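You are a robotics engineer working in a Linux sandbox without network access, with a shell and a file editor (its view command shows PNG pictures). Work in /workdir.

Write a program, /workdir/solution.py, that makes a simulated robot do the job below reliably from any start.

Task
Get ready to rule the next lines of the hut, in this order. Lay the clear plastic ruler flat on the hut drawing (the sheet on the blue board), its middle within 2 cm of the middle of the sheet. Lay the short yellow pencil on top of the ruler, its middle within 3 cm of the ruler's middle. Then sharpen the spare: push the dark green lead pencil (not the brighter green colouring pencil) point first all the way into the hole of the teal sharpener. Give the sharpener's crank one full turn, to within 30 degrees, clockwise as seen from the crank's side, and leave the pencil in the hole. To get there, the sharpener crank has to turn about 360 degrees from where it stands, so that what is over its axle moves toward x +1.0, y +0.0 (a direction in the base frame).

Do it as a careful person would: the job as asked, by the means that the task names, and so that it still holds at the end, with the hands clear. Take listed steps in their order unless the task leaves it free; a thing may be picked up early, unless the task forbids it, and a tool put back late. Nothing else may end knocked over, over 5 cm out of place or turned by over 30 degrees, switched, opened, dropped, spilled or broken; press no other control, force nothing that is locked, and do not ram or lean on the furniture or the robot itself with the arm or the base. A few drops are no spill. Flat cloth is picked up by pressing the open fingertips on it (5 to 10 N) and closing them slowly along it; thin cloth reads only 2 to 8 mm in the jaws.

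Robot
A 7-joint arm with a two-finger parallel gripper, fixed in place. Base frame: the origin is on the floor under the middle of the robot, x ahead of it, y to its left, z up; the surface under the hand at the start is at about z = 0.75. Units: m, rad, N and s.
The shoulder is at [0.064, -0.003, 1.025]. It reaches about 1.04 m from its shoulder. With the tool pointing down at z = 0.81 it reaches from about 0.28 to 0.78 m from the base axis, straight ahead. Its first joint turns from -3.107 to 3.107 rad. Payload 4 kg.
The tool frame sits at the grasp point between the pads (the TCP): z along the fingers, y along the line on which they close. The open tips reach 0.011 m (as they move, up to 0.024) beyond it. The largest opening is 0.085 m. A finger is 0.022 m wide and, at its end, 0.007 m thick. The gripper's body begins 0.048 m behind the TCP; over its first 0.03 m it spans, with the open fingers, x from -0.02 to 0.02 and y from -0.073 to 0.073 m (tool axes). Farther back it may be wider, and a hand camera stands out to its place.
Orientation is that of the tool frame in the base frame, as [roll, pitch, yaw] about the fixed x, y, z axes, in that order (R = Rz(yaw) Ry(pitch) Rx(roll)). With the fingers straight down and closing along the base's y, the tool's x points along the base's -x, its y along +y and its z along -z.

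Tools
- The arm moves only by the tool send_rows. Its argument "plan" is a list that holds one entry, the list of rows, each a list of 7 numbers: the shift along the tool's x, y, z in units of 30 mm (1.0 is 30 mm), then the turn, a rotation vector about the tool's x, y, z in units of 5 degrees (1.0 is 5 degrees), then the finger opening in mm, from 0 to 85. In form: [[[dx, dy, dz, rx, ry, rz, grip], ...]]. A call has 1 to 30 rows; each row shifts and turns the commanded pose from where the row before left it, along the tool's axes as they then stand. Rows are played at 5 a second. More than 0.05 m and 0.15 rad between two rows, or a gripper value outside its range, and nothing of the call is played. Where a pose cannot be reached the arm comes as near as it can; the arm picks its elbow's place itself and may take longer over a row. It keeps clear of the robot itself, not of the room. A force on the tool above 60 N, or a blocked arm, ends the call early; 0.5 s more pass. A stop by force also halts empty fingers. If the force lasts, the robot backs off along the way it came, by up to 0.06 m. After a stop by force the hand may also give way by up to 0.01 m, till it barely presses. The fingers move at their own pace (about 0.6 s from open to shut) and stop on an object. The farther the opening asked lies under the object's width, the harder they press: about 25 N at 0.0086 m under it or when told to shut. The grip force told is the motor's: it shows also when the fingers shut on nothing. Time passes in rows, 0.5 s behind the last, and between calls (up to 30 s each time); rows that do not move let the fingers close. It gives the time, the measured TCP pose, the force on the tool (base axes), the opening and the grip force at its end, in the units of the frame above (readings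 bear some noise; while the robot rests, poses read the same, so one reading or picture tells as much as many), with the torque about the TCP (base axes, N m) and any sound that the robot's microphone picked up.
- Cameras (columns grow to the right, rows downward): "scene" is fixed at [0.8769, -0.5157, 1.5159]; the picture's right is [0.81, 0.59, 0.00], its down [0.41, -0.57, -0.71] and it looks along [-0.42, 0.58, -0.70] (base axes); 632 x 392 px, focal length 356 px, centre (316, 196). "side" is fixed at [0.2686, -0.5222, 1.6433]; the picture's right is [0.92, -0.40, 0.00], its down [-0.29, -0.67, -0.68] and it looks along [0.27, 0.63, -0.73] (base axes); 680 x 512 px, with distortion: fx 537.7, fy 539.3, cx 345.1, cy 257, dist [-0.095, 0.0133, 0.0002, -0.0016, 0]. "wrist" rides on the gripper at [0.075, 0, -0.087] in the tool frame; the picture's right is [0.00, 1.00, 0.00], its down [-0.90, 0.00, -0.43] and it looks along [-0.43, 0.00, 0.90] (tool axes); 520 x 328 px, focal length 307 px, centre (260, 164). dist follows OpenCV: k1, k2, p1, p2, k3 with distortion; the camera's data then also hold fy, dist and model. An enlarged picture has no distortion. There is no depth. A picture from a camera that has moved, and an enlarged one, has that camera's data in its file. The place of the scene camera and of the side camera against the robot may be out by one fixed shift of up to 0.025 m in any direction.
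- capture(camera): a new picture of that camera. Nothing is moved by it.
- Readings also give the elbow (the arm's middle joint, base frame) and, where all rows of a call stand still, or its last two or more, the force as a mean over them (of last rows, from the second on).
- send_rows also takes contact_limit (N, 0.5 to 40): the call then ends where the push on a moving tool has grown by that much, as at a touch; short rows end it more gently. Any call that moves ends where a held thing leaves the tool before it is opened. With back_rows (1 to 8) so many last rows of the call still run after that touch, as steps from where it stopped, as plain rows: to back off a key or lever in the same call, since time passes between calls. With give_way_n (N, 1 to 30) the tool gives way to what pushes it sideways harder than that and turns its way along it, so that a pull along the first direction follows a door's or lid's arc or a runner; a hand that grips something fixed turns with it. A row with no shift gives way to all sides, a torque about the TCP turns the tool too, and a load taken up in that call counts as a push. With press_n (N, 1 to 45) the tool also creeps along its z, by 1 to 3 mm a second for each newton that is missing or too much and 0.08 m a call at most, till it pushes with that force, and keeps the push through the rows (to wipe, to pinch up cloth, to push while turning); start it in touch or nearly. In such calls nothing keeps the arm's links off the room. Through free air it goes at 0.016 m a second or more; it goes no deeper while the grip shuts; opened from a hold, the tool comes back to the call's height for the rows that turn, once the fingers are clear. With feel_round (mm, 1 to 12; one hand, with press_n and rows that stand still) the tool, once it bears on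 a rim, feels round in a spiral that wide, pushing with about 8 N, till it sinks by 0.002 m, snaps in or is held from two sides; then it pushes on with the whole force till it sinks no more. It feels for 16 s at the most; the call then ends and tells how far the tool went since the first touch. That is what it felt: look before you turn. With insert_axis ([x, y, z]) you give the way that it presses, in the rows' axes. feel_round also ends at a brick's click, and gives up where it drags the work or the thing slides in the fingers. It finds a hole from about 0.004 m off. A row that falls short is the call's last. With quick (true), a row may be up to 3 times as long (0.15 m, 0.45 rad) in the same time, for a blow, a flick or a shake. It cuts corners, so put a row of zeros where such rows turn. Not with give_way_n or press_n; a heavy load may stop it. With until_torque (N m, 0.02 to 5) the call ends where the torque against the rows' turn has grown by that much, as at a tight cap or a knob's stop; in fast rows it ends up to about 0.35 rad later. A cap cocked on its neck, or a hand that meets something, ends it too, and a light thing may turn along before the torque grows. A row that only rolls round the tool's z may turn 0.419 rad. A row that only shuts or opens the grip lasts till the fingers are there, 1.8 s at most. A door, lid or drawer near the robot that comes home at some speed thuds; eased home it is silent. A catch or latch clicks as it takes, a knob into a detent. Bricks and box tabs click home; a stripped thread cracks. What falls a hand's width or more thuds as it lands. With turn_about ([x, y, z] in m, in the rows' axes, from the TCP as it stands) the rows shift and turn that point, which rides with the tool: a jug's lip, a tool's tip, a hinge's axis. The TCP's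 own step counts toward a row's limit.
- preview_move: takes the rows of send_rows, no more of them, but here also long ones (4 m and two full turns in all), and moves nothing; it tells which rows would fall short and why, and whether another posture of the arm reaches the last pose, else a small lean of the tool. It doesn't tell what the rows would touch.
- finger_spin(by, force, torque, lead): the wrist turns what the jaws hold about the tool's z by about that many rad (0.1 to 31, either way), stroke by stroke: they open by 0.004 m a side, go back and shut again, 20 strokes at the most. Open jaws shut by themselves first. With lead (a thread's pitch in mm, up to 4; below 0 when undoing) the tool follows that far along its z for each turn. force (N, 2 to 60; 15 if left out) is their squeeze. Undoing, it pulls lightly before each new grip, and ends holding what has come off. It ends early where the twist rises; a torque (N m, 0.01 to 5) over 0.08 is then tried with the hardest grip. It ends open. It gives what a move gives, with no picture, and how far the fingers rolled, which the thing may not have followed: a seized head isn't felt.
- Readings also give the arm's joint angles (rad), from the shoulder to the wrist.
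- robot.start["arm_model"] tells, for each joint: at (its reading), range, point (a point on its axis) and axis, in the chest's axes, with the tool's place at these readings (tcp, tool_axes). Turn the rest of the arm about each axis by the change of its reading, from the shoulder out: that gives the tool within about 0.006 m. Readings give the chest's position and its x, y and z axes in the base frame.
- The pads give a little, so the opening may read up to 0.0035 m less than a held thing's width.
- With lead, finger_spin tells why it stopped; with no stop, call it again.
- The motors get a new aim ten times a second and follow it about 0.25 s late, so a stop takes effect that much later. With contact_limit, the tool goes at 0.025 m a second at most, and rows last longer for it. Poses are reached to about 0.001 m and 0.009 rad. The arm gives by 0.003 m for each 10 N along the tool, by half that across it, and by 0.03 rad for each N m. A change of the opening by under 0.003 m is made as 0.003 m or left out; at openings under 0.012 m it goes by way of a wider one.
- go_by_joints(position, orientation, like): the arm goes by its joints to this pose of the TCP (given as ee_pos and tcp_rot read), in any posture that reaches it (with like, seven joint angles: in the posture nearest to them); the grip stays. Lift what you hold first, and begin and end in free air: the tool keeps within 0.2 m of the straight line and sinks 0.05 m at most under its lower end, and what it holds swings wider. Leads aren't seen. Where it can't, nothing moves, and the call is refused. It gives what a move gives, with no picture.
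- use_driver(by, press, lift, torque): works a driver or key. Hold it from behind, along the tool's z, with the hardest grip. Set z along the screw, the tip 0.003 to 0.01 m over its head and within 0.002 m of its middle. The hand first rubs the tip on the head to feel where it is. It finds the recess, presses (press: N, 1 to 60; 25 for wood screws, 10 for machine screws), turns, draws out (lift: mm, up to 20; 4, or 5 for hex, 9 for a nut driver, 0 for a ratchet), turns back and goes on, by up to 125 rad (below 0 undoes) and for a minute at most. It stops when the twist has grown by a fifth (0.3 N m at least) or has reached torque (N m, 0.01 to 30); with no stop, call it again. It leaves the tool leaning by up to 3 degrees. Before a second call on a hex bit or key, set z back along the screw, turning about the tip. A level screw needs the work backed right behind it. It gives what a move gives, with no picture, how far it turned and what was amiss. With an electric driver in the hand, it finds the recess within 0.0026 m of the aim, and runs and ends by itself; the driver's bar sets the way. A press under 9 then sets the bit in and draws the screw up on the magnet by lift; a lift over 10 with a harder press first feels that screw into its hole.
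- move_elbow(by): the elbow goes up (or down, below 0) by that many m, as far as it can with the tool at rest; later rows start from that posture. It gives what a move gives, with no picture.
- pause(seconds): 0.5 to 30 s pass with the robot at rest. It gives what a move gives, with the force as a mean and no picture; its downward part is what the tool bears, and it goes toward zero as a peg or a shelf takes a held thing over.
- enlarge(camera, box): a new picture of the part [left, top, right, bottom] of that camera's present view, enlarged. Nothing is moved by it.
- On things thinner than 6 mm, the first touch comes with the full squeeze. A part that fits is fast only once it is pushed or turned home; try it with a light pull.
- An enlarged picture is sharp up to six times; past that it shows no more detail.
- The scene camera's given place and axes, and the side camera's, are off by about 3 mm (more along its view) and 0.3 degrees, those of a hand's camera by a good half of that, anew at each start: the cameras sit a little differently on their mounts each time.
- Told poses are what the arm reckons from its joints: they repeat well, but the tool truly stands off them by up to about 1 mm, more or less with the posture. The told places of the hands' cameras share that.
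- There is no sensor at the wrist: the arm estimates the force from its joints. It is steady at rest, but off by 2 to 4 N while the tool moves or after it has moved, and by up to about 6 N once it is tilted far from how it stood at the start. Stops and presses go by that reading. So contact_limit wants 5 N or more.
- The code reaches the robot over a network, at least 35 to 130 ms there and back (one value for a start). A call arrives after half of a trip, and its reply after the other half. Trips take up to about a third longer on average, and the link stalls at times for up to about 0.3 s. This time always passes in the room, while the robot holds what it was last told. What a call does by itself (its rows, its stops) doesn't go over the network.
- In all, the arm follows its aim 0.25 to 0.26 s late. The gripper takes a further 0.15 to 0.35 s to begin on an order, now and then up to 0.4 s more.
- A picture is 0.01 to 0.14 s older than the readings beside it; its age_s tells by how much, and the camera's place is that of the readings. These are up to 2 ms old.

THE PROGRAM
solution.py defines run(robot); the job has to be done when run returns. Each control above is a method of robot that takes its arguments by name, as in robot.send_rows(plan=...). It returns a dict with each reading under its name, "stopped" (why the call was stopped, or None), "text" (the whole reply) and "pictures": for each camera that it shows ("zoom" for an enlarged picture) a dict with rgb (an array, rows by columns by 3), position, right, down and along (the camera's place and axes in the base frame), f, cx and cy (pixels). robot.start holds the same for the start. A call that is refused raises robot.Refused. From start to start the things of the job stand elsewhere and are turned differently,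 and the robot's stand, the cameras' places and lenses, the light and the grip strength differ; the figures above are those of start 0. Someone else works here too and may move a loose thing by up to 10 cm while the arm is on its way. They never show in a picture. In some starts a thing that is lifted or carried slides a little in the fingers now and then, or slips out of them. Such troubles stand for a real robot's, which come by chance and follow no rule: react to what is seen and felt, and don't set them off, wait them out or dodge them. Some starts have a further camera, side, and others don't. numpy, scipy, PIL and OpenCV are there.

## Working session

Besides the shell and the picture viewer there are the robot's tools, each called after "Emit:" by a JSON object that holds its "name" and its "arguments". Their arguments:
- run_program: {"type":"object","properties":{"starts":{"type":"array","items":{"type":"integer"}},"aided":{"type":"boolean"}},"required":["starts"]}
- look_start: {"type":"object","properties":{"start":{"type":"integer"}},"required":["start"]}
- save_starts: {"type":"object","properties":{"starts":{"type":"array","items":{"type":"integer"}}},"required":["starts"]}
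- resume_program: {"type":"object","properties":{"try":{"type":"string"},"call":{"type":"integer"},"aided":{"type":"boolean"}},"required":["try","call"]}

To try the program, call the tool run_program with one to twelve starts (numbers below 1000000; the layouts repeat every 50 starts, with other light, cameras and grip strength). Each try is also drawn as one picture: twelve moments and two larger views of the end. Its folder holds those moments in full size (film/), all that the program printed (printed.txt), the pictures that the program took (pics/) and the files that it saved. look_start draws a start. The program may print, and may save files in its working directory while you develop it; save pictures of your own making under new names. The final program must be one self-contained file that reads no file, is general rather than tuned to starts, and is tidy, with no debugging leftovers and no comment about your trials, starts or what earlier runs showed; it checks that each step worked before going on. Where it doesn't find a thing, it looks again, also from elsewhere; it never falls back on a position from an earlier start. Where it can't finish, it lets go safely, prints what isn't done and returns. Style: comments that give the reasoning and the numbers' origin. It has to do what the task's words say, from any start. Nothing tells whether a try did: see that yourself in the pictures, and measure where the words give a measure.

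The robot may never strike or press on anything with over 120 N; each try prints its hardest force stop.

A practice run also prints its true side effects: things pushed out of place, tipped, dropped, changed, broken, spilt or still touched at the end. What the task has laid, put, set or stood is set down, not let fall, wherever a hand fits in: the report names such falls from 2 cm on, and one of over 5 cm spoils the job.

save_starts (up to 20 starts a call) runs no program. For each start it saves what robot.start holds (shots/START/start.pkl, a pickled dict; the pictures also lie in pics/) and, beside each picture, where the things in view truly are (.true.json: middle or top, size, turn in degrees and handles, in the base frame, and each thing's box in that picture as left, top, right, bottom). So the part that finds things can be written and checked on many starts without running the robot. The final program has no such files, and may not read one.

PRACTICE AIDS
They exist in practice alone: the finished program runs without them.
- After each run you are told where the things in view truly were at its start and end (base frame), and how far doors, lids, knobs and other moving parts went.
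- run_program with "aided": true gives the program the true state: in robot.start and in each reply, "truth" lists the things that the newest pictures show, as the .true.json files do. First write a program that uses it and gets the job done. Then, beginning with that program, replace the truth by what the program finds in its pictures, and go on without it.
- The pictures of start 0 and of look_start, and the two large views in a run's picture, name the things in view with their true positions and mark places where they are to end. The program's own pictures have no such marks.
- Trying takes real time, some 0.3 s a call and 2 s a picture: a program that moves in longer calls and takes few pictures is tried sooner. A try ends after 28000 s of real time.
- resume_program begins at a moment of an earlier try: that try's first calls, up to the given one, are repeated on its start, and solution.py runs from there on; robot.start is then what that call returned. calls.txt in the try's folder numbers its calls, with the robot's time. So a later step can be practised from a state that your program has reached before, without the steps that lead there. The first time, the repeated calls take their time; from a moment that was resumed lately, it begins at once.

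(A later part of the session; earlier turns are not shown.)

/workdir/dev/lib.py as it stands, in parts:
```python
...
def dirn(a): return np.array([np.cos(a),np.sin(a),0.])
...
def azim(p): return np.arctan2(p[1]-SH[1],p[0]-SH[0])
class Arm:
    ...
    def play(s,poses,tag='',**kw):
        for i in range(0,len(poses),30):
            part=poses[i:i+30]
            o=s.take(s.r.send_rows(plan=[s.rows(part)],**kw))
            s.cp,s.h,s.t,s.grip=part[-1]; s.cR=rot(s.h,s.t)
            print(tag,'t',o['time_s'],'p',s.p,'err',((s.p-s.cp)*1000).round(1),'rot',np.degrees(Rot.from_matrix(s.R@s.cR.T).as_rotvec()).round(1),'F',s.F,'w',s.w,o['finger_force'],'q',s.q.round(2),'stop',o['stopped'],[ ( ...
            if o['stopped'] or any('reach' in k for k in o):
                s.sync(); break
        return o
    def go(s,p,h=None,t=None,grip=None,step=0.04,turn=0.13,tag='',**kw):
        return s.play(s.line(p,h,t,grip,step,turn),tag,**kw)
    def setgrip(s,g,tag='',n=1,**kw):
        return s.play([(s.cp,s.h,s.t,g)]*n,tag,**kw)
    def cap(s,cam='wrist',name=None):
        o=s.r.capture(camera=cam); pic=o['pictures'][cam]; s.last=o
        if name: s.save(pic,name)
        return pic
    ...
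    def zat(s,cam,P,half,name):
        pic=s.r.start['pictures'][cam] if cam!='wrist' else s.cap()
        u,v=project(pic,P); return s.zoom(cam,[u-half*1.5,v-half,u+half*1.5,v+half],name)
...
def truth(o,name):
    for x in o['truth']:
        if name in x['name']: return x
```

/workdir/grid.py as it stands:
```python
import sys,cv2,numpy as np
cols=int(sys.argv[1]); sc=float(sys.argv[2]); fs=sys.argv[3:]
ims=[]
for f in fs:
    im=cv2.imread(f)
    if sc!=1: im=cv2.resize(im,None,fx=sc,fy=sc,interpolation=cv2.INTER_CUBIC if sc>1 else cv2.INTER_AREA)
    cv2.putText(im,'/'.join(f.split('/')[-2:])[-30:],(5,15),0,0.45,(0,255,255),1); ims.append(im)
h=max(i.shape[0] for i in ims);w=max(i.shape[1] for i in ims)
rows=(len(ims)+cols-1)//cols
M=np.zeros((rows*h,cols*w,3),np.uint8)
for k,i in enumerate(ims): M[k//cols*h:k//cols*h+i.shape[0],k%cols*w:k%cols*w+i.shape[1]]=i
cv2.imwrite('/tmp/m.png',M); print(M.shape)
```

```bash
cd /workdir; cat $(ls -d runs/* | tail -1)/printed.txt | sed 's/q \[[^]]*\]//' | cut -c1-260
```

```text
over t 5.6 p [0.4339 0.2557 0.7885] err [ 0.9 -0.3 -1.5] rot [0.  0.2 0.1] F [-2.1 -0.9  0.6] w 0.085 0.0  stop None []
still t 6.8 p [0.433  0.2554 0.7889] err [ 0.  -0.6 -1.1] rot [0.  0.2 0.1] F [-1.3 -0.3  1. ] w 0.085 0.1  stop None [('mean force', [-1.33, -0.37, 0.99])]
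TOUCH 0 85 t 10.8 p [0.4329 0.2561 0.7607] err [-0.1  0.1 10.7] rot [0.  0.2 0.1] F [ 0.1 -0.7  1.9] w 0.085 0.1  stop stopped in row 17: the force on the tool changed by as much as was asked; the commanded pose now lies on the row's line, as far along as the 
still t 11.9 p [0.433  0.2562 0.7607] err [0.1 0.1 0. ] rot [ 0.  0. -0.] F [ 0.1 -0.8  1.8] w 0.085 0.2  stop None [('mean force', [0.04, -0.81, 1.75])]
over t 13.2 p [0.4329 0.2555 0.7897] err [-0.1 -0.5 -0.3] rot [-0.1 -0.4  0.1] F [-1.  -0.2  0.2] w 0.0605 0.1  stop None []
still t 14.4 p [0.4329 0.2553 0.7895] err [-0.1 -0.7 -0.5] rot [-0.2 -0.3 -0. ] F [-1.1 -0.1  0.2] w 0.0605 0.0  stop None [('mean force', [-1.06, -0.15, 0.15])]
TOUCH 0 60 t 17.7 p [0.4329 0.2558 0.7686] err [-0.1 -0.2 18.6] rot [-0.1 -0.3  0.1] F [-2.2 -0.8  0.2] w 0.0605 0.1  stop stopped in row 14: the force on the tool changed by as much as was asked; the commanded pose now lies on the row's line, as far along as 
still t 18.8 p [0.4329 0.256  0.7686] err [0.  0.2 0. ] rot [-0.1 -0.  -0. ] F [-2.1 -0.6 -0.1] w 0.0605 0.1  stop None [('mean force', [-2.11, -0.6, -0.09])]
over t 20.1 p [0.4334 0.2558 0.7896] err [ 0.4 -0.2 -0.4] rot [-0.   0.1 -0.3] F [0.1 1.3 1.1] w 0.0406 0.1  stop None []
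still t 21.2 p [0.4332 0.2558 0.7895] err [ 0.2 -0.2 -0.5] rot [-0.   0.1 -0.3] F [0.1 1.4 1.1] w 0.0406 0.1  stop None [('mean force', [0.1, 1.35, 1.09])]
TOUCH 0 40 t 24.2 p [0.433  0.2559 0.7719] err [ 0.  -0.1 21.9] rot [-0.   0.2 -0.3] F [-2.1  0.5 -0.2] w 0.0406 0.0  stop stopped in row 12: the force on the tool changed by as much as was asked; the commanded pose now lies on the row's line, as far along as 
still t 25.4 p [0.4331 0.2561 0.7719] err [0.1 0.2 0. ] rot [-0.  -0.1 -0. ] F [-2.   0.4 -0.9] w 0.0406 0.1  stop None [('mean force', [-1.97, 0.51, -0.85])]
over t 26.7 p [0.4333 0.2563 0.7901] err [0.3 0.3 0.1] rot [ 0.2 -0.2  0.2] F [-2.6  0.3  0.2] w 0.0285 0.1  stop None []
still t 27.8 p [0.4333 0.2563 0.7901] err [0.3 0.3 0.1] rot [ 0.2 -0.2  0.2] F [-2.5  0.2  0.3] w 0.0285 0.1  stop None [('mean force', [-2.53, 0.27, 0.29])]
TOUCH 0 28 t 30.6 p [0.4335 0.2559 0.7734] err [ 0.5 -0.1 23.4] rot [ 0.2 -0.2  0.2] F [-2.8  0.1  2.1] w 0.0285 0.5  stop stopped in row 11: the force on the tool changed by as much as was asked; the commanded pose now lies on the row's line, as far along as 
still t 31.8 p [0.4335 0.256  0.7735] err [0.  0.1 0.1] rot [0.2 0.  0. ] F [-2.9  0.2  1.7] w 0.0285 0.1  stop None [('mean force', [-2.74, 0.12, 1.72])]
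over t 33.0 p [0.4323 0.2562 0.7902] err [-0.7  0.2  0.2] rot [-0.1  0.2 -0.3] F [-0.9 -0.3 -1.8] w 0.0164 0.2  stop None []
still t 34.2 p [0.4323 0.2561 0.7901] err [-0.7  0.1  0.1] rot [-0.1  0.2 -0.3] F [-1.  -0.4 -1.8] w 0.0164 0.0  stop None [('mean force', [-0.88, -0.3, -1.73])]
TOUCH 0 16 t 36.9 p [0.4319 0.2561 0.7738] err [-1.1  0.1 23.8] rot [-0.1  0.2 -0.3] F [-0.6 -0.1  0.7] w 0.0164 0.0  stop stopped in row 11: the force on the tool changed by as much as was asked; the commanded pose now lies on the row's line, as far along as 
still t 38.0 p [0.4319 0.2562 0.7739] err [0.  0.1 0.1] rot [-0.1  0.   0. ] F [-0.5  0.   0.5] w 0.0164 0.1  stop None [('mean force', [-0.57, -0.01, 0.55])]
over t 39.3 p [0.4339 0.2558 0.7897] err [ 0.9 -0.2 -0.3] rot [-0.1  0.2  0.2] F [ 0.5 -0.7 -0.1] w 0.009 0.1  stop None []
still t 40.5 p [0.4338 0.2558 0.7897] err [ 0.8 -0.2 -0.3] rot [-0.1  0.2  0.2] F [ 0.5 -0.7 -0.2] w 0.009 0.1  stop None [('mean force', [0.51, -0.7, -0.07])]
TOUCH 0 8 t 43.2 p [0.4333 0.2559 0.774 ] err [ 0.3 -0.1 24. ] rot [-0.1  0.2  0.2] F [-2.  -0.3  3.4] w 0.009 0.0  stop stopped in row 11: the force on the tool changed by as much as was asked; the commanded pose now lies on the row's line, as far along as th
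still t 44.3 p [0.4335 0.2559 0.774 ] err [0.2 0.  0. ] rot [-0.1 -0.   0. ] F [-1.9 -0.2  3.2] w 0.009 0.0  stop None [('mean force', [-1.87, -0.22, 3.16])]
over t 45.6 p [0.4338 0.256  0.7897] err [ 0.8  0.  -0.3] rot [ 0.2 -0.2  0.2] F [-1.   1.4 -1.2] w 0.0 19.9  stop None []
still t 46.8 p [0.4337 0.256  0.7896] err [ 0.7  0.  -0.4] rot [ 0.2 -0.1  0.2] F [-1.1  1.4 -1.1] w 0.0 20.2  stop None [('mean force', [-1.05, 1.43, -1.11])]
TOUCH 0 0 t 49.4 p [0.4339 0.2567 0.7735] err [ 0.9  0.7 23.5] rot [ 0.1 -0.1  0.2] F [-1.9  0.1  0.9] w 0.0 20.2  stop stopped in row 10: the force on the tool changed by as much as was asked; the commanded pose now lies on the row's line, as far along as the
still t 50.6 p [0.4338 0.2568 0.7735] err [-0.1  0.1  0. ] rot [0.2 0.  0. ] F [-2.2  0.2  0.5] w 0.0 20.4  stop None [('mean force', [-2.06, 0.18, 0.52])]
over t 52.1 p [0.4324 0.2555 0.7902] err [-0.6 -0.5  0.2] rot [-0.1  0.1 -0.2] F [-2.   1.7  0.2] w 0.0402 0.1  stop None []
still t 53.3 p [0.4325 0.2555 0.7903] err [-0.5 -0.5  0.3] rot [-0.2  0.2 -0.1] F [-2.   0.6  0.4] w 0.0402 0.1  stop None [('mean force', [-2.09, 0.69, 0.44])]
TOUCH 30 40 t 55.9 p [0.4326 0.256  0.7748] err [-0.4  0.  24.8] rot [-0.2  0.2 -0.1] F [-0.8 -2.   0.4] w 0.0402 0.0  stop stopped in row 10: the force on the tool changed by as much as was asked; the commanded pose now lies on the row's line, as far along as
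still t 57.0 p [0.4321 0.256  0.7748] err [-0.5  0.   0. ] rot [ 0.1 -0.4  0.1] F [-1.   0.1  0.2] w 0.0402 0.1  stop None [('mean force', [-0.62, -0.28, 0.31])]
over t 58.3 p [0.4322 0.2561 0.7899] err [-0.8  0.1 -0.1] rot [ 0.1 -0.2 -0. ] F [0.1 1.7 0.4] w 0.016 0.0  stop None []
still t 59.5 p [0.4322 0.256  0.7898] err [-0.8  0.  -0.2] rot [ 0.1 -0.2 -0. ] F [0.2 1.8 0.4] w 0.016 0.0  stop None [('mean force', [0.14, 1.72, 0.42])]
TOUCH 30 16 t 61.9 p [0.4319 0.2559 0.7764] err [-1.1 -0.1 26.4] rot [ 0.1 -0.2 -0. ] F [-2.3 -1.8  1. ] w 0.016 0.4  stop stopped in row 10: the force on the tool changed by as much as was asked; the commanded pose now lies on the row's line, as far along as 
still t 63.1 p [0.4322 0.256  0.7764] err [0.3 0.1 0. ] rot [ 0.1 -0.   0. ] F [-2.  -1.8  0.4] w 0.016 0.0  stop None [('mean force', [-2.04, -1.83, 0.4])]
{'stopped': None, 'text': 'would fall short: row 3 (row 3: joint 4 at its end (1 is at the shoulder); short by 0.012 m and 0.0 rad; no clear posture reaches the last pose from here; it does with the tool turned by [0.157, -0.192, 0.087] rad about the base axes
up t 63.9 p [0.4332 0.2562 0.8105] err [0.2 0.2 0.5] rot [ 0.2 -0.  -0.1] F [-1.2  0.8 -0.6] w 0.016 0.0  stop None []
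over t 65.2 p [0.4327 0.1566 0.81  ] err [-0.3  0.6  0. ] rot [ 0.2 -0.2  0. ] F [-2.9  0.8 -0.5] w 0.0402 0.0  stop None []
```

```bash
cd /workdir; python3 - <<'E'
s=open('dev/lib.py').read()
s=s.replace("            print(tag,'t'","            log(tag,'t'").replace("'stop',o['stopped'],","'stop',(o['stopped'] or '')[:70],")
s+='''
def log(*a):
    with open('log.txt','a') as f: print(*a,file=f)
def tipdrop(w,t):
    return np.interp(w,[0,8,16,28,40,60,85],[24,24,23.8,23.3,21.9,18.6,10.7])/1000*np.cos(t)+0.0115*abs(np.sin(t))
def tiplen(w): return np.interp(w,[0,8,16,28,40,60,85],[24,24,23.8,23.3,21.9,18.6,10.7])/1000
def tr(a,*names):
    for cam in ('scene',):
        a.cap(cam)
    for n in names: log('   TRUTH',truth(a.last,n))
'''
open('dev/lib.py','w').write(s)
E
cat > dev/e3.py <<'E'
def corner(t,w):
    # TCP -> lowest edge of the tips, horizontal offset along heading
    return tiplen(w)*np.sin(t)-0.011*np.cos(t)*np.sign(t)
def run(robot):
    a=Arm(robot)
    T={n:truth(robot.start,n) for n in ['ruler','yellow','green soft','hole','crank','pad']}
    c=np.array(T['ruler']['centre']); t=rad(30); h=rad(T['ruler']['yaw'])
    g=c-dirn(h)*corner(t,28)
    a.go([g[0],g[1],0.83],h,t,grip=40,tag='over')
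    a.go([g[0],g[1],0.785],tag='near'); a.cap('wrist','r0')
    a.go([g[0],g[1],0.76],step=0.002,contact_limit=5,tag='touch')
    a.setgrip(18,'close'); a.setgrip(18,'still',n=2); a.cap('wrist','r1')
    a.go(a.cp+[0,0,0.06],step=0.015,tag='lift'); a.cap('wrist','r2'); tr(a,'ruler'); a.zat('side',a.p,40,'r3')
    s=np.array(T['pad']['top'])+[-0.005,0.002,0]; h=azim(s); g=s-dirn(h)*corner(t,28)
    a.go([g[0],g[1],0.83],h,t,tag='carry'); a.cap('wrist','r4'); tr(a,'ruler')
    a.go([g[0],g[1],0.797],step=0.01,tag='near')
    a.go([g[0],g[1],0.77],step=0.002,contact_limit=5,tag='touch')
    a.setgrip(38,'open'); a.go(a.cp+[0,0,0.05],step=0.015,tag='lift'); a.cap('wrist','r5');tr(a,'ruler')
    hs=h
    c=np.array(T['yellow']['centre']); h=rad(T['yellow']['yaw']+180)
    g=c-dirn(h)*corner(t,8)
    a.go([g[0],g[1],0.83],h,t,grip=25,tag='over')
    a.go([g[0],g[1],0.787],tag='near'); a.cap('wrist','y0')
    a.go([g[0],g[1],0.76],step=0.002,contact_limit=5,tag='touch')
    a.go(a.cp+[0,0,0.001],tag='up1')
    a.setgrip(0,'close'); a.setgrip(0,'still',n=2); a.cap('wrist','y1')
    a.go(a.cp+[0,0,0.06],step=0.015,tag='lift'); a.cap('wrist','y2'); tr(a,'yellow'); a.zat('side',a.p,40,'y3')
    g=s-dirn(hs)*corner(t,8)
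    a.go([g[0],g[1],0.83],hs,t,tag='carry'); a.cap('wrist','y4'); tr(a,'yellow')
    a.go([g[0],g[1],0.80],step=0.01,tag='near')
    a.go([g[0],g[1],0.77],step=0.002,contact_limit=5,tag='touch')
    a.go(a.cp+[0,0,0.001],tag='up1')
    a.setgrip(16,'open'); a.go(a.cp+[0,0,0.05],step=0.015,tag='lift'); a.cap('wrist','y5');tr(a,'yellow','ruler')
E
cat dev/lib.py dev/e3.py > solution.py
cat > last.sh <<'E'
#!/bin/bash
ls -d /workdir/runs/* | tail -${1:-1}
E
chmod +x last.sh
```

```text
(no output)
```

Emit:
{"name": "run_program", "arguments": {"starts": [0], "aided": true}}

```text
start 0: the program ran to its end; ended at 43 s after 42 calls; force stops 0; side effects: none; picture: runs/006_start0/film.png
truly, at the start (base frame, m): clear ruler middle [0.433, 0.156, 0.751], turned 0.0 degrees; green writing pad top [0.66, 0.498, 0.763], turned -90.0 degrees; short yellow pencil middle [0.376, 0.661, 0.754], turned -90.0 degrees; green soft lead pencil middle [0.342, -0.043, 0.754], turned -87.0 degrees; hole of the pencil sharpener top [0.65, -0.196, 0.824], turned -90.0 degrees; sharpener crank middle [0.65, -0.247, 0.8], turned to 0.0 degrees (shut 0.0, open 360.0)
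truly, at the end (base frame, m): clear ruler middle [0.433, 0.158, 0.751], turned 0.0 degrees; green writing pad top [0.66, 0.498, 0.763], turned -90.0 degrees; short yellow pencil middle [0.655, 0.5, 0.767], turned -140.0 degrees; green soft lead pencil middle [0.342, -0.043, 0.754], turned -87.0 degrees; hole of the pencil sharpener top [0.65, -0.196, 0.824], turned -90.0 degrees; sharpener crank middle [0.65, -0.247, 0.8], turned to 0.0 degrees (shut 0.0, open 360.0); drawing of the hut middle [0.658, 0.496, 0.763], its own corners [[0.763, 0.348, 0.763], [0.763, 0.645, 0.763], [0.553, 0.645, 0.763], [0.553, 0.348, 0.763]], 100% lying open; green writing pad middle [0.66, 0.498, 0.761], turned 93.0 degrees; blue lap board middle [0.668, 0.499, 0.755], turned 91.0 degrees; white eraser middle [0.58, 0.245, 0.756], turned -65.0 degrees; blank sheet of paper middle [0.915, 0.47, 0.75], its own corners [[0.806, 0.616, 0.75], [0.814, 0.319, 0.75], [1.024, 0.324, 0.75], [1.016, 0.621, 0.75]], 100% lying open; protractor middle [0.686, 0.197, 0.751], turned -98.0 degrees; dish of green paint middle [0.89, 0.715, 0.759], turned -90.0 degrees; dish of red paint middle [0.85, 0.775, 0.759], turned -90.0 degrees; watercolour box middle [0.705, 0.885, 0.757], turned -90.0 degrees; art brush middle [0.605, 0.9, 0.755], turned -88.0 degrees
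truly, parts that move: sharpener crank turns from 0 (shut) to 360 (open) degrees: 0 at the start, 0 to 0 on the way, 0 at the end; shavings drawer slides from 0 (shut) to 50 (open) mm: 0 at the start, 0 to 0 on the way, 0 at the end
```

```bash
cd $(/workdir/last.sh); cat log.txt | sed 's/q \[[^]]*\]//' | cut -c1-190; python3 ../../grid.py 4 0.8 r[0-5].png y[1-5].png
```

```text
over t 5.6 p [0.4299 0.1562 0.829 ] err [-1.   0.2 -1. ] rot [ 0.  -0.   0.1] F [-2.2 -0.7  1.2] w 0.0406 0.0  stop  []
near t 6.5 p [0.4307 0.1556 0.7842] err [-0.2 -0.4 -0.8] rot [-0.1 -0.2  0.1] F [-1.4  0.6  0.8] w 0.0406 0.1  stop  []
touch t 8.7 p [0.4305 0.1562 0.7747] err [-0.4  0.2 14.7] rot [-0.1 -0.1  0.1] F [-1.6 -0.7  0.3] w 0.0406 0.0  stop stopped in row 8: the force on the tool changed by as much as was aske [(
close t 10.4 p [0.431  0.1571 0.7774] err [0.5 0.9 2.7] rot [ 0.2 -0.2  0.1] F [-1.5 -0.7  0.3] w 0.0175 0.1  stop stopped in row 1: the held thing left the tool; the commanded pose is  [('s
still t 11.4 p [0.431  0.1571 0.7774] err [0. 0. 0.] rot [0.2 0.  0. ] F [-1.4 -0.7  0.5] w 0.0175 0.0  stop  []
lift t 12.8 p [0.431  0.1567 0.8368] err [ 0.  -0.4 -0.6] rot [ 0.1  0.  -0. ] F [-0.3  0.3  0.7] w 0.0175 0.1  stop  []
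   TRUTH {'name': 'clear ruler', 'centre': [0.433, 0.158, 0.751], 'size': [0.157, 0.028, 0.002], 'yaw': 0.0, 'tilt': 0, 'foot_top_z': [0.75, 0.752]}
carry t 16.2 p [0.6544 0.4982 0.8286] err [ 1.  -0.4 -1.4] rot [-0.4  0.2 -0.1] F [-1.4 -1.1  0.4] w 0.0175 0.0  stop  []
   TRUTH {'name': 'clear ruler', 'centre': [0.433, 0.158, 0.751], 'size': [0.157, 0.028, 0.002], 'yaw': 0.0, 'tilt': 0, 'foot_top_z': [0.75, 0.752]}
near t 17.7 p [0.653  0.4987 0.7966] err [-0.4  0.1 -0.4] rot [-0.3  0.1  0. ] F [-0.6 -1.2  1.3] w 0.0175 0.1  stop  []
touch t 19.8 p [0.6539 0.4989 0.7896] err [ 0.5  0.3 19.6] rot [-0.2 -0.  -0. ] F [-0.6 -0.1  3.1] w 0.0175 0.0  stop stopped in row 8: the force on the tool changed by as much as was aske [
open t 21.1 p [0.6533 0.4983 0.7896] err [-0.6 -0.6  0. ] rot [0.3 0.2 0. ] F [-2.   0.4  0.8] w 0.0382 0.1  stop  []
lift t 22.4 p [0.6535 0.4978 0.8386] err [-0.4 -1.1 -1. ] rot [ 0.3  0.2 -0.1] F [-3.3  0.  -0.2] w 0.0382 0.0  stop  []
   TRUTH {'name': 'clear ruler', 'centre': [0.433, 0.158, 0.751], 'size': [0.157, 0.028, 0.002], 'yaw': 0.0, 'tilt': 0, 'foot_top_z': [0.75, 0.752]}
over t 25.1 p [0.3753 0.6583 0.8305] err [-0.7 -0.2  0.5] rot [0.1 0.  0.1] F [-0.7 -0.7 -1.9] w 0.0246 0.1  stop  []
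near t 26.2 p [0.3755 0.6578 0.7869] err [-0.5 -0.7 -0.1] rot [0.2 0.1 0.1] F [-0.4 -0.1 -0.2] w 0.0246 0.1  stop  []
touch t 28.7 p [0.3753 0.6581 0.7756] err [-0.7 -0.4 15.6] rot [0.2 0.1 0.1] F [-1.9 -0.2 -0.6] w 0.0246 0.1  stop stopped in row 9: the force on the tool changed by as much as was aske [('s
up1 t 29.4 p [0.3754 0.6581 0.7765] err [ 0.1  0.  -0.1] rot [-0.   0.1  0. ] F [-1.9 -1.  -1.1] w 0.0246 0.1  stop  []
close t 30.6 p [0.3754 0.6581 0.7767] err [0.1 0.  0.1] rot [-0.   0.1  0. ] F [-1.9 -1.  -0.8] w 0.0082 24.7  stop  [('mean force', [-1.92, -0.91, -0.93])]
still t 31.6 p [0.3754 0.6581 0.7766] err [0.1 0.  0. ] rot [-0.   0.1  0. ] F [-1.9 -0.9 -0.7] w 0.0082 24.5  stop  [('mean force', [-1.87, -0.88, -0.75])]
lift t 33.3 p [0.3756 0.658  0.8371] err [ 0.3 -0.1  0.5] rot [-0.   0.1  0. ] F [-0.9 -0.5 -2.2] w 0.0082 24.5  stop  []
   TRUTH {'name': 'short yellow pencil', 'centre': [0.375, 0.661, 0.814], 'size': [0.086, 0.008, 0.007], 'yaw': -90.0, 'tilt': 2, 'foot_top_z': [0.81, 0.818]}
carry t 35.9 p [0.6536 0.4972 0.8289] err [ 0.5 -1.2 -1.1] rot [-0.1 -0.2  0.2] F [-2.3 -0.1  0.7] w 0.0082 24.5  stop  []
   TRUTH {'name': 'short yellow pencil', 'centre': [0.655, 0.499, 0.808], 'size': [0.086, 0.008, 0.007], 'yaw': -140.0, 'tilt': 2, 'foot_top_z': [0.804, 0.811]}
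near t 37.2 p [0.6533 0.4978 0.7998] err [ 0.2 -0.6 -0.2] rot [-0.1 -0.2  0.2] F [-2.4 -1.1  0.8] w 0.0082 24.8  stop  []
touch t 39.7 p [0.654  0.4979 0.7897] err [ 0.9 -0.5 19.7] rot [ 0.1 -0.3  0.1] F [-0.7  0.7  2.9] w 0.0082 25.0  stop stopped in row 9: the force on the tool changed by as much as was aske 
up1 t 40.6 p [0.6534 0.4976 0.7903] err [-0.6 -0.3 -0.4] rot [-0.4  0.3  0. ] F [-1.4 -0.6  1.2] w 0.0082 24.6  stop  []
open t 41.8 p [0.6535 0.4977 0.7905] err [-0.5 -0.2 -0.2] rot [-0.4  0.4 -0.1] F [ 0.4 -0.2  0.5] w 0.0156 0.1  stop  [('mean force', [0.13, -0.32, 0.47])]
lift t 43.1 p [0.6535 0.4977 0.8402] err [-0.5 -0.2 -0.5] rot [-0.4  0.4 -0.1] F [-2.3 -0.8 -0.3] w 0.0156 0.0  stop  []
   TRUTH {'name': 'short yellow pencil', 'centre': [0.655, 0.5, 0.767], 'size': [0.086, 0.008, 0.007], 'yaw': -140.0, 'tilt': 0, 'foot_top_z': [0.763, 0.77]}
   TRUTH {'name': 'clear ruler', 'centre': [0.433, 0.158, 0.751], 'size': [0.157, 0.028, 0.002], 'yaw': 0.0, 'tilt': 0, 'foot_top_z': [0.75, 0.752]}
(1230, 2176, 3)
```

View /tmp/m.png

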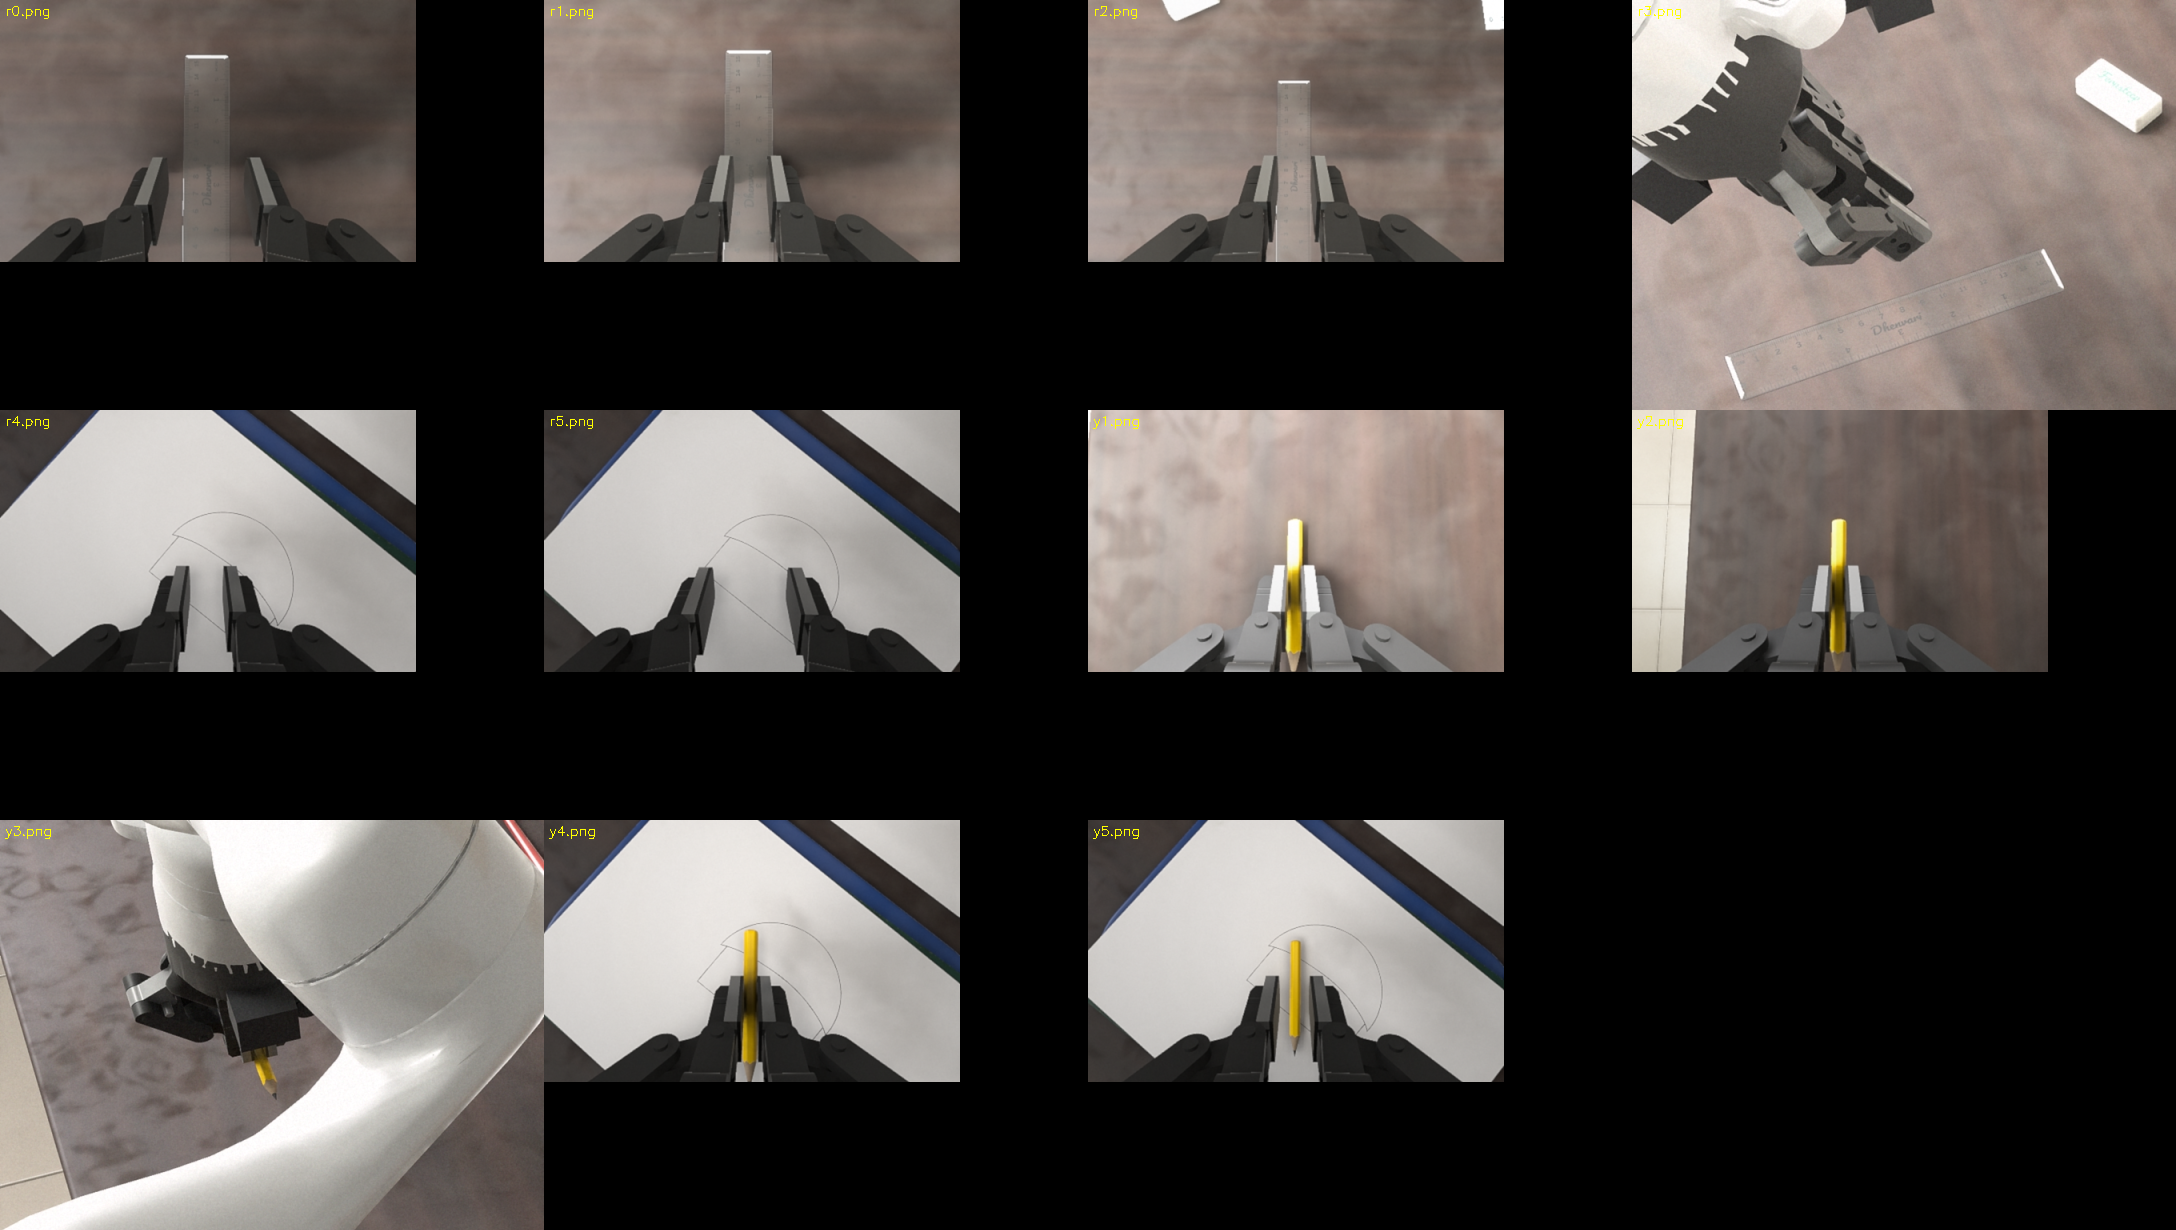

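```bash
cd /workdir; cat >> dev/lib.py <<'E'
def corner(t,w):
    return tiplen(w)*np.sin(t)-0.011*np.cos(t)*np.sign(t)
E
cat > dev/e4.py <<'E'
def run(robot):
    a=Arm(robot)
    for td,pre,gw in ((0,0,18),(0,1.5,18),(0,1.5,0),(15,1.5,18),(15,3,18),(30,3,18),(30,3,25),(30,5,18),(30,0,25)):
        a.cap('scene'); R=truth(a.last,'ruler'); c=np.array(R['centre']); t=rad(td); h=rad(R['yaw']); 
        if np.cos(h)<0: h+=np.pi
        log('=====',td,pre,gw)
        g=c-dirn(h)*corner(t,28)
        a.go([g[0],g[1],0.80],h,t,grip=36,tag='over')
        a.go([g[0],g[1],0.781],tag='near')
        a.go([g[0],g[1],0.76],step=0.002,contact_limit=5,tag='touch'); z=a.cp.copy()
        if pre: a.go(a.cp-[0,0,pre/1000],tag='pre')
        a.setgrip(gw,'close'); a.setgrip(gw,'still',n=2)
        a.go(a.cp+[0,0,0.04],step=0.01,tag='lift'); tr(a,'ruler')
        a.go(z+[0,0,0.002],step=0.01,tag='down'); a.setgrip(38,'open'); a.go(a.cp+[0,0,0.02],tag='up')
E
cat dev/lib.py dev/e4.py > solution.py
```

```text
(no output)
```

Emit:
{"name": "run_program", "arguments": {"starts": [0], "aided": true}}

```text
start 0: the program ran to its end; ended at 118 s after 106 calls; force stops 0; side effects: none; picture: runs/007_start0/film.png
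truly, at the start (base frame, m): clear ruler middle [0.433, 0.156, 0.751], turned 0.0 degrees; green writing pad top [0.66, 0.498, 0.763], turned -90.0 degrees; short yellow pencil middle [0.376, 0.661, 0.754], turned -90.0 degrees; green soft lead pencil middle [0.342, -0.043, 0.754], turned -87.0 degrees; hole of the pencil sharpener top [0.65, -0.196, 0.824], turned -90.0 degrees; sharpener crank middle [0.65, -0.247, 0.8], turned to 0.0 degrees (shut 0.0, open 360.0)
truly, at the end (base frame, m): clear ruler middle [0.435, 0.142, 0.751], turned 2.0 degrees; green writing pad top [0.66, 0.498, 0.763], turned -90.0 degrees; short yellow pencil middle [0.376, 0.661, 0.754], turned -90.0 degrees; green soft lead pencil middle [0.342, -0.043, 0.754], turned -87.0 degrees; hole of the pencil sharpener top [0.65, -0.196, 0.824], turned -90.0 degrees; sharpener crank middle [0.65, -0.247, 0.8], turned to 0.0 degrees (shut 0.0, open 360.0); white eraser middle [0.58, 0.245, 0.756], turned -65.0 degrees; even-sided set square middle [0.683, 0.064, 0.751], turned -86.0 degrees; long set square middle [0.599, -0.066, 0.751], turned -86.0 degrees; protractor middle [0.686, 0.197, 0.751], turned -98.0 degrees; red coloured pencil middle [0.785, 0.119, 0.758], turned 89.0 degrees; orange coloured pencil middle [0.804, 0.112, 0.758], turned 90.0 degrees; green coloured pencil middle [0.823, 0.116, 0.758], turned 91.0 degrees; wooden pencil tray middle [0.835, 0.115, 0.756], turned -90.0 degrees; blue coloured pencil middle [0.842, 0.119, 0.758], turned 89.0 degrees; drawing of the hut middle [0.655, 0.5, 0.763], its own corners [[0.76, 0.351, 0.763], [0.76, 0.648, 0.763], [0.55, 0.648, 0.763], [0.55, 0.351, 0.763]], 100% lying open
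truly, parts that move: sharpener crank turns from 0 (shut) to 360 (open) degrees: 0 at the start, 0 to 0 on the way, 0 at the end; shavings drawer slides from 0 (shut) to 50 (open) mm: 0 at the start, 0 to 0 on the way, 0 at the end
```

```bash
cd $(/workdir/last.sh); cat log.txt | grep -E "^(==|pre|close|lift|   TRU)" | sed 's/q \[[^]]*\]//; s/rot \[[^]]*\]//' | cut -c1-160
```

```text
===== 0 0 18
close t 9.5 p [0.4337 0.1557 0.7749] err [0.1 0.2 2.4]  F [ 0.1 -2.6  4.9] w 0.0183 2.7  stop  []
lift t 12.0 p [0.4338 0.1559 0.8126] err [0.2 0.4 0.1]  F [-1.1 -0.7 -0.3] w 0.0175 0.0  stop  []
   TRUTH {'name': 'clear ruler', 'centre': [0.433, 0.156, 0.751], 'size': [0.157, 0.028, 0.002], 'yaw': 0.0, 'tilt': 0, 'foot_top_z': [0.75, 0.752]}
===== 0 1.5 18
pre t 20.1 p [0.4325 0.1556 0.7728] err [0.  0.1 1.5]  F [-3.3  0.3  4.2] w 0.0355 0.4  stop  []
close t 23.0 p [0.4332 0.1556 0.7753] err [0.7 0.1 4. ]  F [-3.5  0.1  1.3] w 0.0175 0.5  stop stopped in row 1: the held thing left the tool; the commanded pos
lift t 25.6 p [0.4335 0.1554 0.8151] err [ 0.3 -0.2 -0.2]  F [-0.3 -0.2 -0.4] w 0.0175 0.0  stop  []
   TRUTH {'name': 'clear ruler', 'centre': [0.433, 0.155, 0.751], 'size': [0.157, 0.028, 0.002], 'yaw': 0.0, 'tilt': 0, 'foot_top_z': [0.75, 0.752]}
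===== 0 1.5 0
pre t 33.6 p [0.4337 0.1549 0.7728] err [0.  0.2 0.9]  F [-1.1 -2.1  3.2] w 0.0359 0.3  stop  []
close t 39.2 p [0.4346 0.1542 0.7748] err [ 0.9 -0.5  2.9]  F [-2.3 -0.6  7.5] w 0.0 5.4  stop  [('mean force', [-2.38, -0.68, 7.43])]
lift t 41.2 p [0.4329 0.154  0.7935] err [ -0.8  -0.7 -18.4]  F [-2.5  0.8 -0.6] w 0.0 0.1  stop stopped in row 3: the held thing left the tool; the commanded p
   TRUTH {'name': 'clear ruler', 'centre': [0.433, 0.154, 0.751], 'size': [0.157, 0.028, 0.002], 'yaw': 0.0, 'tilt': 0, 'foot_top_z': [0.75, 0.752]}
===== 15 1.5 18
pre t 48.5 p [0.4377 0.1537 0.7747] err [0.  0.  1.5]  F [-1.1 -0.4  3.2] w 0.0351 0.4  stop  []
close t 50.8 p [0.4381 0.1543 0.7774] err [0.4 0.6 4.2]  F [-1.7  0.   0.7] w 0.0175 0.1  stop stopped in row 1: the held thing left the tool; the commanded pos
lift t 53.3 p [0.4379 0.1544 0.8175] err [-0.2  0.1  0.1]  F [-1.7  0.1 -0.3] w 0.0175 0.1  stop  []
   TRUTH {'name': 'clear ruler', 'centre': [0.433, 0.153, 0.751], 'size': [0.157, 0.028, 0.002], 'yaw': 0.0, 'tilt': 0, 'foot_top_z': [0.75, 0.752]}
===== 15 3 18
pre t 61.6 p [0.4376 0.1472 0.7746] err [0.2 0.1 2.9]  F [-3.2  0.4  7.2] w 0.0359 0.4  stop  []
close t 63.0 p [0.4387 0.1473 0.7769] err [1.3 0.2 5.2]  F [-3.1 -2.6 11. ] w 0.0144 3.5  stop  [('mean force', [-3.31, -1.8, 10.56])]
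lift t 65.9 p [0.4386 0.1469 0.8171] err [-0.5 -0.3 -0.2]  F [-1.8  0.7  1. ] w 0.0179 0.0  stop  []
   TRUTH {'name': 'clear ruler', 'centre': [0.433, 0.147, 0.751], 'size': [0.157, 0.028, 0.002], 'yaw': 1.0, 'tilt': 0, 'foot_top_z': [0.75, 0.752]}
===== 30 3 18
pre t 74.1 p [0.4316 0.1465 0.7752] err [0.1 0.  2.9]  F [-4.8  1.3  8.7] w 0.0351 0.9  stop  []
close t 76.2 p [0.4331 0.1468 0.7765] err [1.6 0.3 4.2]  F [-4.7 -1.5 12.8] w 0.0199 0.0  stop  [('mean force', [-3.34, -0.47, 10.39])]
lift t 79.2 p [0.4333 0.1479 0.8174] err [0.4 0.8 0.2]  F [-2.6  0.3 -0.4] w 0.0175 0.0  stop  []
   TRUTH {'name': 'clear ruler', 'centre': [0.435, 0.146, 0.751], 'size': [0.157, 0.028, 0.002], 'yaw': 1.0, 'tilt': 0, 'foot_top_z': [0.75, 0.752]}
===== 30 3 25
pre t 87.3 p [0.4331 0.1462 0.7752] err [0.  0.  3.2]  F [-4.2  1.4  9.8] w 0.0347 0.0  stop  []
close t 89.1 p [0.4332 0.1454 0.7756] err [ 0.1 -0.8  3.6]  F [-5.3 -0.5 10.7] w 0.0285 0.1  stop  [('mean force', [-4.45, -0.32, 9.19])]
lift t 92.4 p [0.434  0.1459 0.8163] err [-0.2  0.2 -0.2]  F [ 0.   0.8 -2.2] w 0.0257 0.0  stop  []
   TRUTH {'name': 'clear ruler', 'centre': [0.436, 0.144, 0.751], 'size': [0.157, 0.028, 0.002], 'yaw': 1.0, 'tilt': 0, 'foot_top_z': [0.75, 0.752]}
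===== 30 5 18
pre t 99.6 p [0.4341 0.1441 0.775 ] err [-0.1  0.5  4.9]  F [-4.5 -0.5 14.1] w 0.0355 1.5  stop  []
close t 101.1 p [0.4345 0.1451 0.7769] err [0.3 1.5 6.8]  F [-3.9 -1.5 18.7] w 0.0148 5.7  stop  [('mean force', [-3.88, -0.88, 15.14])]
lift t 103.6 p [0.4336 0.1435 0.7947] err [ -0.6  -0.1 -15.4]  F [-1.6 -0.1 -0.1] w 0.016 0.0  stop stopped in row 4: the held thing left the tool; the commande
   TRUTH {'name': 'clear ruler', 'centre': [0.435, 0.144, 0.751], 'size': [0.157, 0.028, 0.002], 'yaw': 1.0, 'tilt': 0, 'foot_top_z': [0.75, 0.752]}
===== 30 0 25
close t 111.5 p [0.4338 0.1426 0.7759] err [0.3 0.2 0.7]  F [-1.6  1.   0.9] w 0.0261 1.8  stop  []
lift t 114.1 p [0.4332 0.1421 0.8145] err [-0.3 -0.3 -0.7]  F [-1.8  2.2 -0.6] w 0.0261 1.3  stop  []
   TRUTH {'name': 'clear ruler', 'centre': [0.435, 0.143, 0.79], 'size': [0.157, 0.028, 0.002], 'yaw': 2.0, 'tilt': 0, 'foot_top_z': [0.789, 0.791]}
```

```bash
cd /workdir; cat > dev/e5.py <<'E'
def run(robot):
    a=Arm(robot)
    R=truth(robot.start,'ruler'); c=np.array(R['centre'])
    e=c+[0.078,0,0]
    a.go([e[0]-0.005,e[1],0.80],0,rad(-35),tag='look'); a.zat('wrist',e,30,'end'); a.cap('wrist','endw')
    k=0
    for td,up,gw in [(td,0,gw) for td in (0,30) for gw in (27,26,25,24,23,22)]+[(0,0.7,24),(30,0.7,24),(0,1.2,24)]:
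        a.cap('scene'); R=truth(a.last,'ruler'); c=np.array(R['centre']); t=rad(td); h=rad(R['yaw']); 
        if np.cos(h)<0: h+=np.pi
        log('=====',td,up,gw); k+=1
        g=c-dirn(h)*corner(t,28)
        a.go([g[0],g[1],0.785],h,t,grip=34,tag='over')
        a.go([g[0],g[1],0.76],step=0.002,contact_limit=5,tag='touch'); z=a.cp.copy()
        if up: a.go(a.cp+[0,0,up/1000],tag='pre')
        a.setgrip(gw,'close'); a.setgrip(gw,'still',n=2)
        if gw in (26,24): a.zat('wrist',c+dirn(h)*0.011,40,f'g{k}')
        a.go(a.cp+[0,0,0.02],step=0.01,tag='lift'); tr(a,'ruler')
        a.go(z+[0,0,0.002],step=0.01,tag='down'); a.setgrip(36,'open'); a.go(a.cp+[0,0,0.01],tag='up')
E
cat dev/lib.py dev/e5.py > solution.py
```

```text
(no output)
```

Emit:
{"name": "run_program", "arguments": {"starts": [0], "aided": true}}

```text
start 0: the program ran to its end; ended at 159 s after 171 calls; force stops 0; side effects: none; picture: runs/008_start0/film.png
truly, at the start (base frame, m): clear ruler middle [0.433, 0.156, 0.751], turned 0.0 degrees; green writing pad top [0.66, 0.498, 0.763], turned -90.0 degrees; short yellow pencil middle [0.376, 0.661, 0.754], turned -90.0 degrees; green soft lead pencil middle [0.342, -0.043, 0.754], turned -87.0 degrees; hole of the pencil sharpener top [0.65, -0.196, 0.824], turned -90.0 degrees; sharpener crank middle [0.65, -0.247, 0.8], turned to 0.0 degrees (shut 0.0, open 360.0)
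truly, at the end (base frame, m): clear ruler middle [0.397, 0.073, 0.751], turned 11.0 degrees; green writing pad top [0.66, 0.498, 0.763], turned -90.0 degrees; short yellow pencil middle [0.376, 0.661, 0.754], turned -90.0 degrees; green soft lead pencil middle [0.342, -0.043, 0.754], turned -87.0 degrees; hole of the pencil sharpener top [0.65, -0.196, 0.824], turned -90.0 degrees; sharpener crank middle [0.65, -0.247, 0.8], turned to 0.0 degrees (shut 0.0, open 360.0); long set square middle [0.599, -0.066, 0.751], turned -86.0 degrees; white eraser middle [0.58, 0.245, 0.756], turned -65.0 degrees; even-sided set square middle [0.683, 0.064, 0.751], turned -86.0 degrees; protractor middle [0.686, 0.197, 0.751], turned -98.0 degrees; red coloured pencil middle [0.785, 0.119, 0.758], turned 89.0 degrees; orange coloured pencil middle [0.804, 0.112, 0.758], turned 90.0 degrees; green coloured pencil middle [0.823, 0.116, 0.758], turned 91.0 degrees; wooden pencil tray middle [0.835, 0.115, 0.756], turned -90.0 degrees; red wax crayon middle [0.833, -0.04, 0.759], turned -2.0 degrees; blue coloured pencil middle [0.842, 0.119, 0.758], turned 89.0 degrees
truly, parts that move: sharpener crank turns from 0 (shut) to 360 (open) degrees: 0 at the start, 0 to 0 on the way, 0 at the end
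```

```bash
cd $(/workdir/last.sh); cat > /workdir/pin.py <<'E'
import re,sys
for blk in open('log.txt').read().split('=====')[1:]:
    ls=blk.split('\n'); o=ls[0]+' |'
    for l in ls[1:]:
        m=re.match(r'(\w+) t \S+ p \[\s*(\S+)\s+(\S+)\s+(\S+)\s*\].* F \[\s*(\S+)\s+(\S+)\s+(\S+)\s*\] w (\S+) (\S+)',l)
        if m and m[1] in ('touch','pre','close','close2','close3','still','lift','shake'): o+=f" {m[1]} z{float(m[4])*1000-750:.1f} Fz{m[7]} w{float(m[8])*1000:.1f} f{m[9]}{' LEFT' if 'left' in l else ''};"
        if 'TRUTH' in l: o+=' '+re.search(r"'centre': (\[.*?\])",l)[1]+' '+re.search(r"'tilt': (\S+)",l)[1]
    print(o)
E
python3 /workdir/pin.py; python3 ../../grid.py 3 1 end.png endw.png g2.png g4.png g8.png g10.png
```

```text
 0 0 27 | touch z23.8 Fz1.9 w34.3 f0.2; close z24.3 Fz0. w27.3 f0.2; still z24.3 Fz0.9 w27.3 f0.1; lift z43.9 Fz0.8 w27.3 f0.1; [0.4, 0.07, 0.751] 0,
 0 0 26 | touch z23.0 Fz1.6 w33.1 f0.1; close z23.5 Fz1.4 w26.5 f0.0; still z23.5 Fz1.6 w26.5 f0.1; lift z43.3 Fz-1.7 w26.5 f0.0; [0.399, 0.07, 0.751] 0,
 0 0 25 | touch z23.0 Fz1.3 w33.1 f0.1; close z23.8 Fz2.9 w25.7 f1.0; still z23.8 Fz2.7 w25.7 f0.8; lift z43.4 Fz-2. w25.4 f0.1; [0.399, 0.071, 0.751] 0,
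 0 0 24 | touch z22.9 Fz1. w33.1 f0.0; close z24.0 Fz1.7 w24.6 f0.4; still z24.0 Fz1.8 w24.6 f0.7; lift z43.3 Fz0.6 w24.2 f0.1; [0.399, 0.071, 0.751] 0,
 0 0 23 | touch z23.1 Fz0.3 w33.1 f0.1; close z24.5 Fz3.9 w23.0 f0.0; still z24.4 Fz3.5 w23.0 f0.1; lift z43.9 Fz-1. w23.0 f0.2; [0.399, 0.071, 0.751] 0,
 0 0 22 | touch z23.3 Fz1.3 w33.1 f0.0; close z24.3 Fz2.2 w22.6 f1.6; still z24.3 Fz2.2 w22.6 f1.8; lift z43.3 Fz0.9 w22.2 f0.0; [0.399, 0.071, 0.751] 0,
 30 0 27 | touch z25.4 Fz0.8 w33.1 f0.0; close z25.8 Fz2.1 w27.3 f0.1; still z25.8 Fz2.1 w27.3 f0.3; lift z45.5 Fz-0.7 w27.3 f0.1; [0.399, 0.071, 0.751] 0,
 30 0 26 | touch z25.4 Fz0.4 w33.1 f0.0; close z25.8 Fz1.5 w26.5 f0.2; still z25.8 Fz1.6 w26.5 f1.0; lift z45.4 Fz-0.5 w26.5 f0.0; [0.399, 0.071, 0.751] 0,
 30 0 25 | touch z25.7 Fz2.6 w33.1 f0.0; close z26.1 Fz2. w26.1 f1.6; still z26.1 Fz2.1 w26.1 f1.4; lift z45.6 Fz-0.2 w26.1 f1.5; [0.399, 0.071, 0.77] 0,
 30 0 24 | touch z25.8 Fz5.6 w28.1 f0.1; close z27.1 Fz6.1 w17.5 f1.0; still z26.8 Fz5.3 w23.8 f0.0; lift z45.3 Fz-0.4 w23.8 f0.0; [0.397, 0.075, 0.751] 0,
 30 0 23 | touch z25.8 Fz3.6 w28.1 f0.6; close z27.2 Fz2.1 w22.6 f0.0 LEFT; still z27.2 Fz1.4 w22.6 f0.1; lift z47.3 Fz-1.4 w22.6 f0.0; [0.398, 0.071, 0.751] 0,
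 30 0 22 | touch z26.5 Fz0.8 w32.8 f0.0; close z27.1 Fz0.7 w21.8 f0.0; still z27.1 Fz0.7 w21.8 f0.0; lift z47.2 Fz-0.3 w21.8 f0.0; [0.398, 0.073, 0.751] 0,
 0 0.7 24 | touch z30.9 Fz0.2 w32.8 f0.1; pre z30.8 Fz0.3 w32.8 f0.1; close z31.2 Fz0.8 w24.2 f0.1; still z31.2 Fz0.7 w24.2 f0.1; lift z51.4 Fz-1.1 w24.2 f0.0; [0.398, 0.073, 0.751] 0,
 30 0.7 24 | touch z25.5 Fz2. w32.8 f0.1; pre z26.5 Fz1.2 w32.8 f0.1; close z26.6 Fz1.4 w24.2 f0.1; still z26.6 Fz1.4 w24.2 f0.3; lift z46.2 Fz-1.1 w24.2 f0.1; [0.398, 0.073, 0.751] 0,
 0 1.2 24 | touch z23.1 Fz0.7 w32.8 f0.1; pre z24.0 Fz-0.6 w32.8 f0.0; close z24.1 Fz0.4 w24.2 f0.4; still z24.1 Fz0.4 w24.2 f0.4; lift z44.2 Fz-1.2 w24.2 f0.1; [0.397, 0.073, 0.751] 0,
(656, 1560, 3)
```

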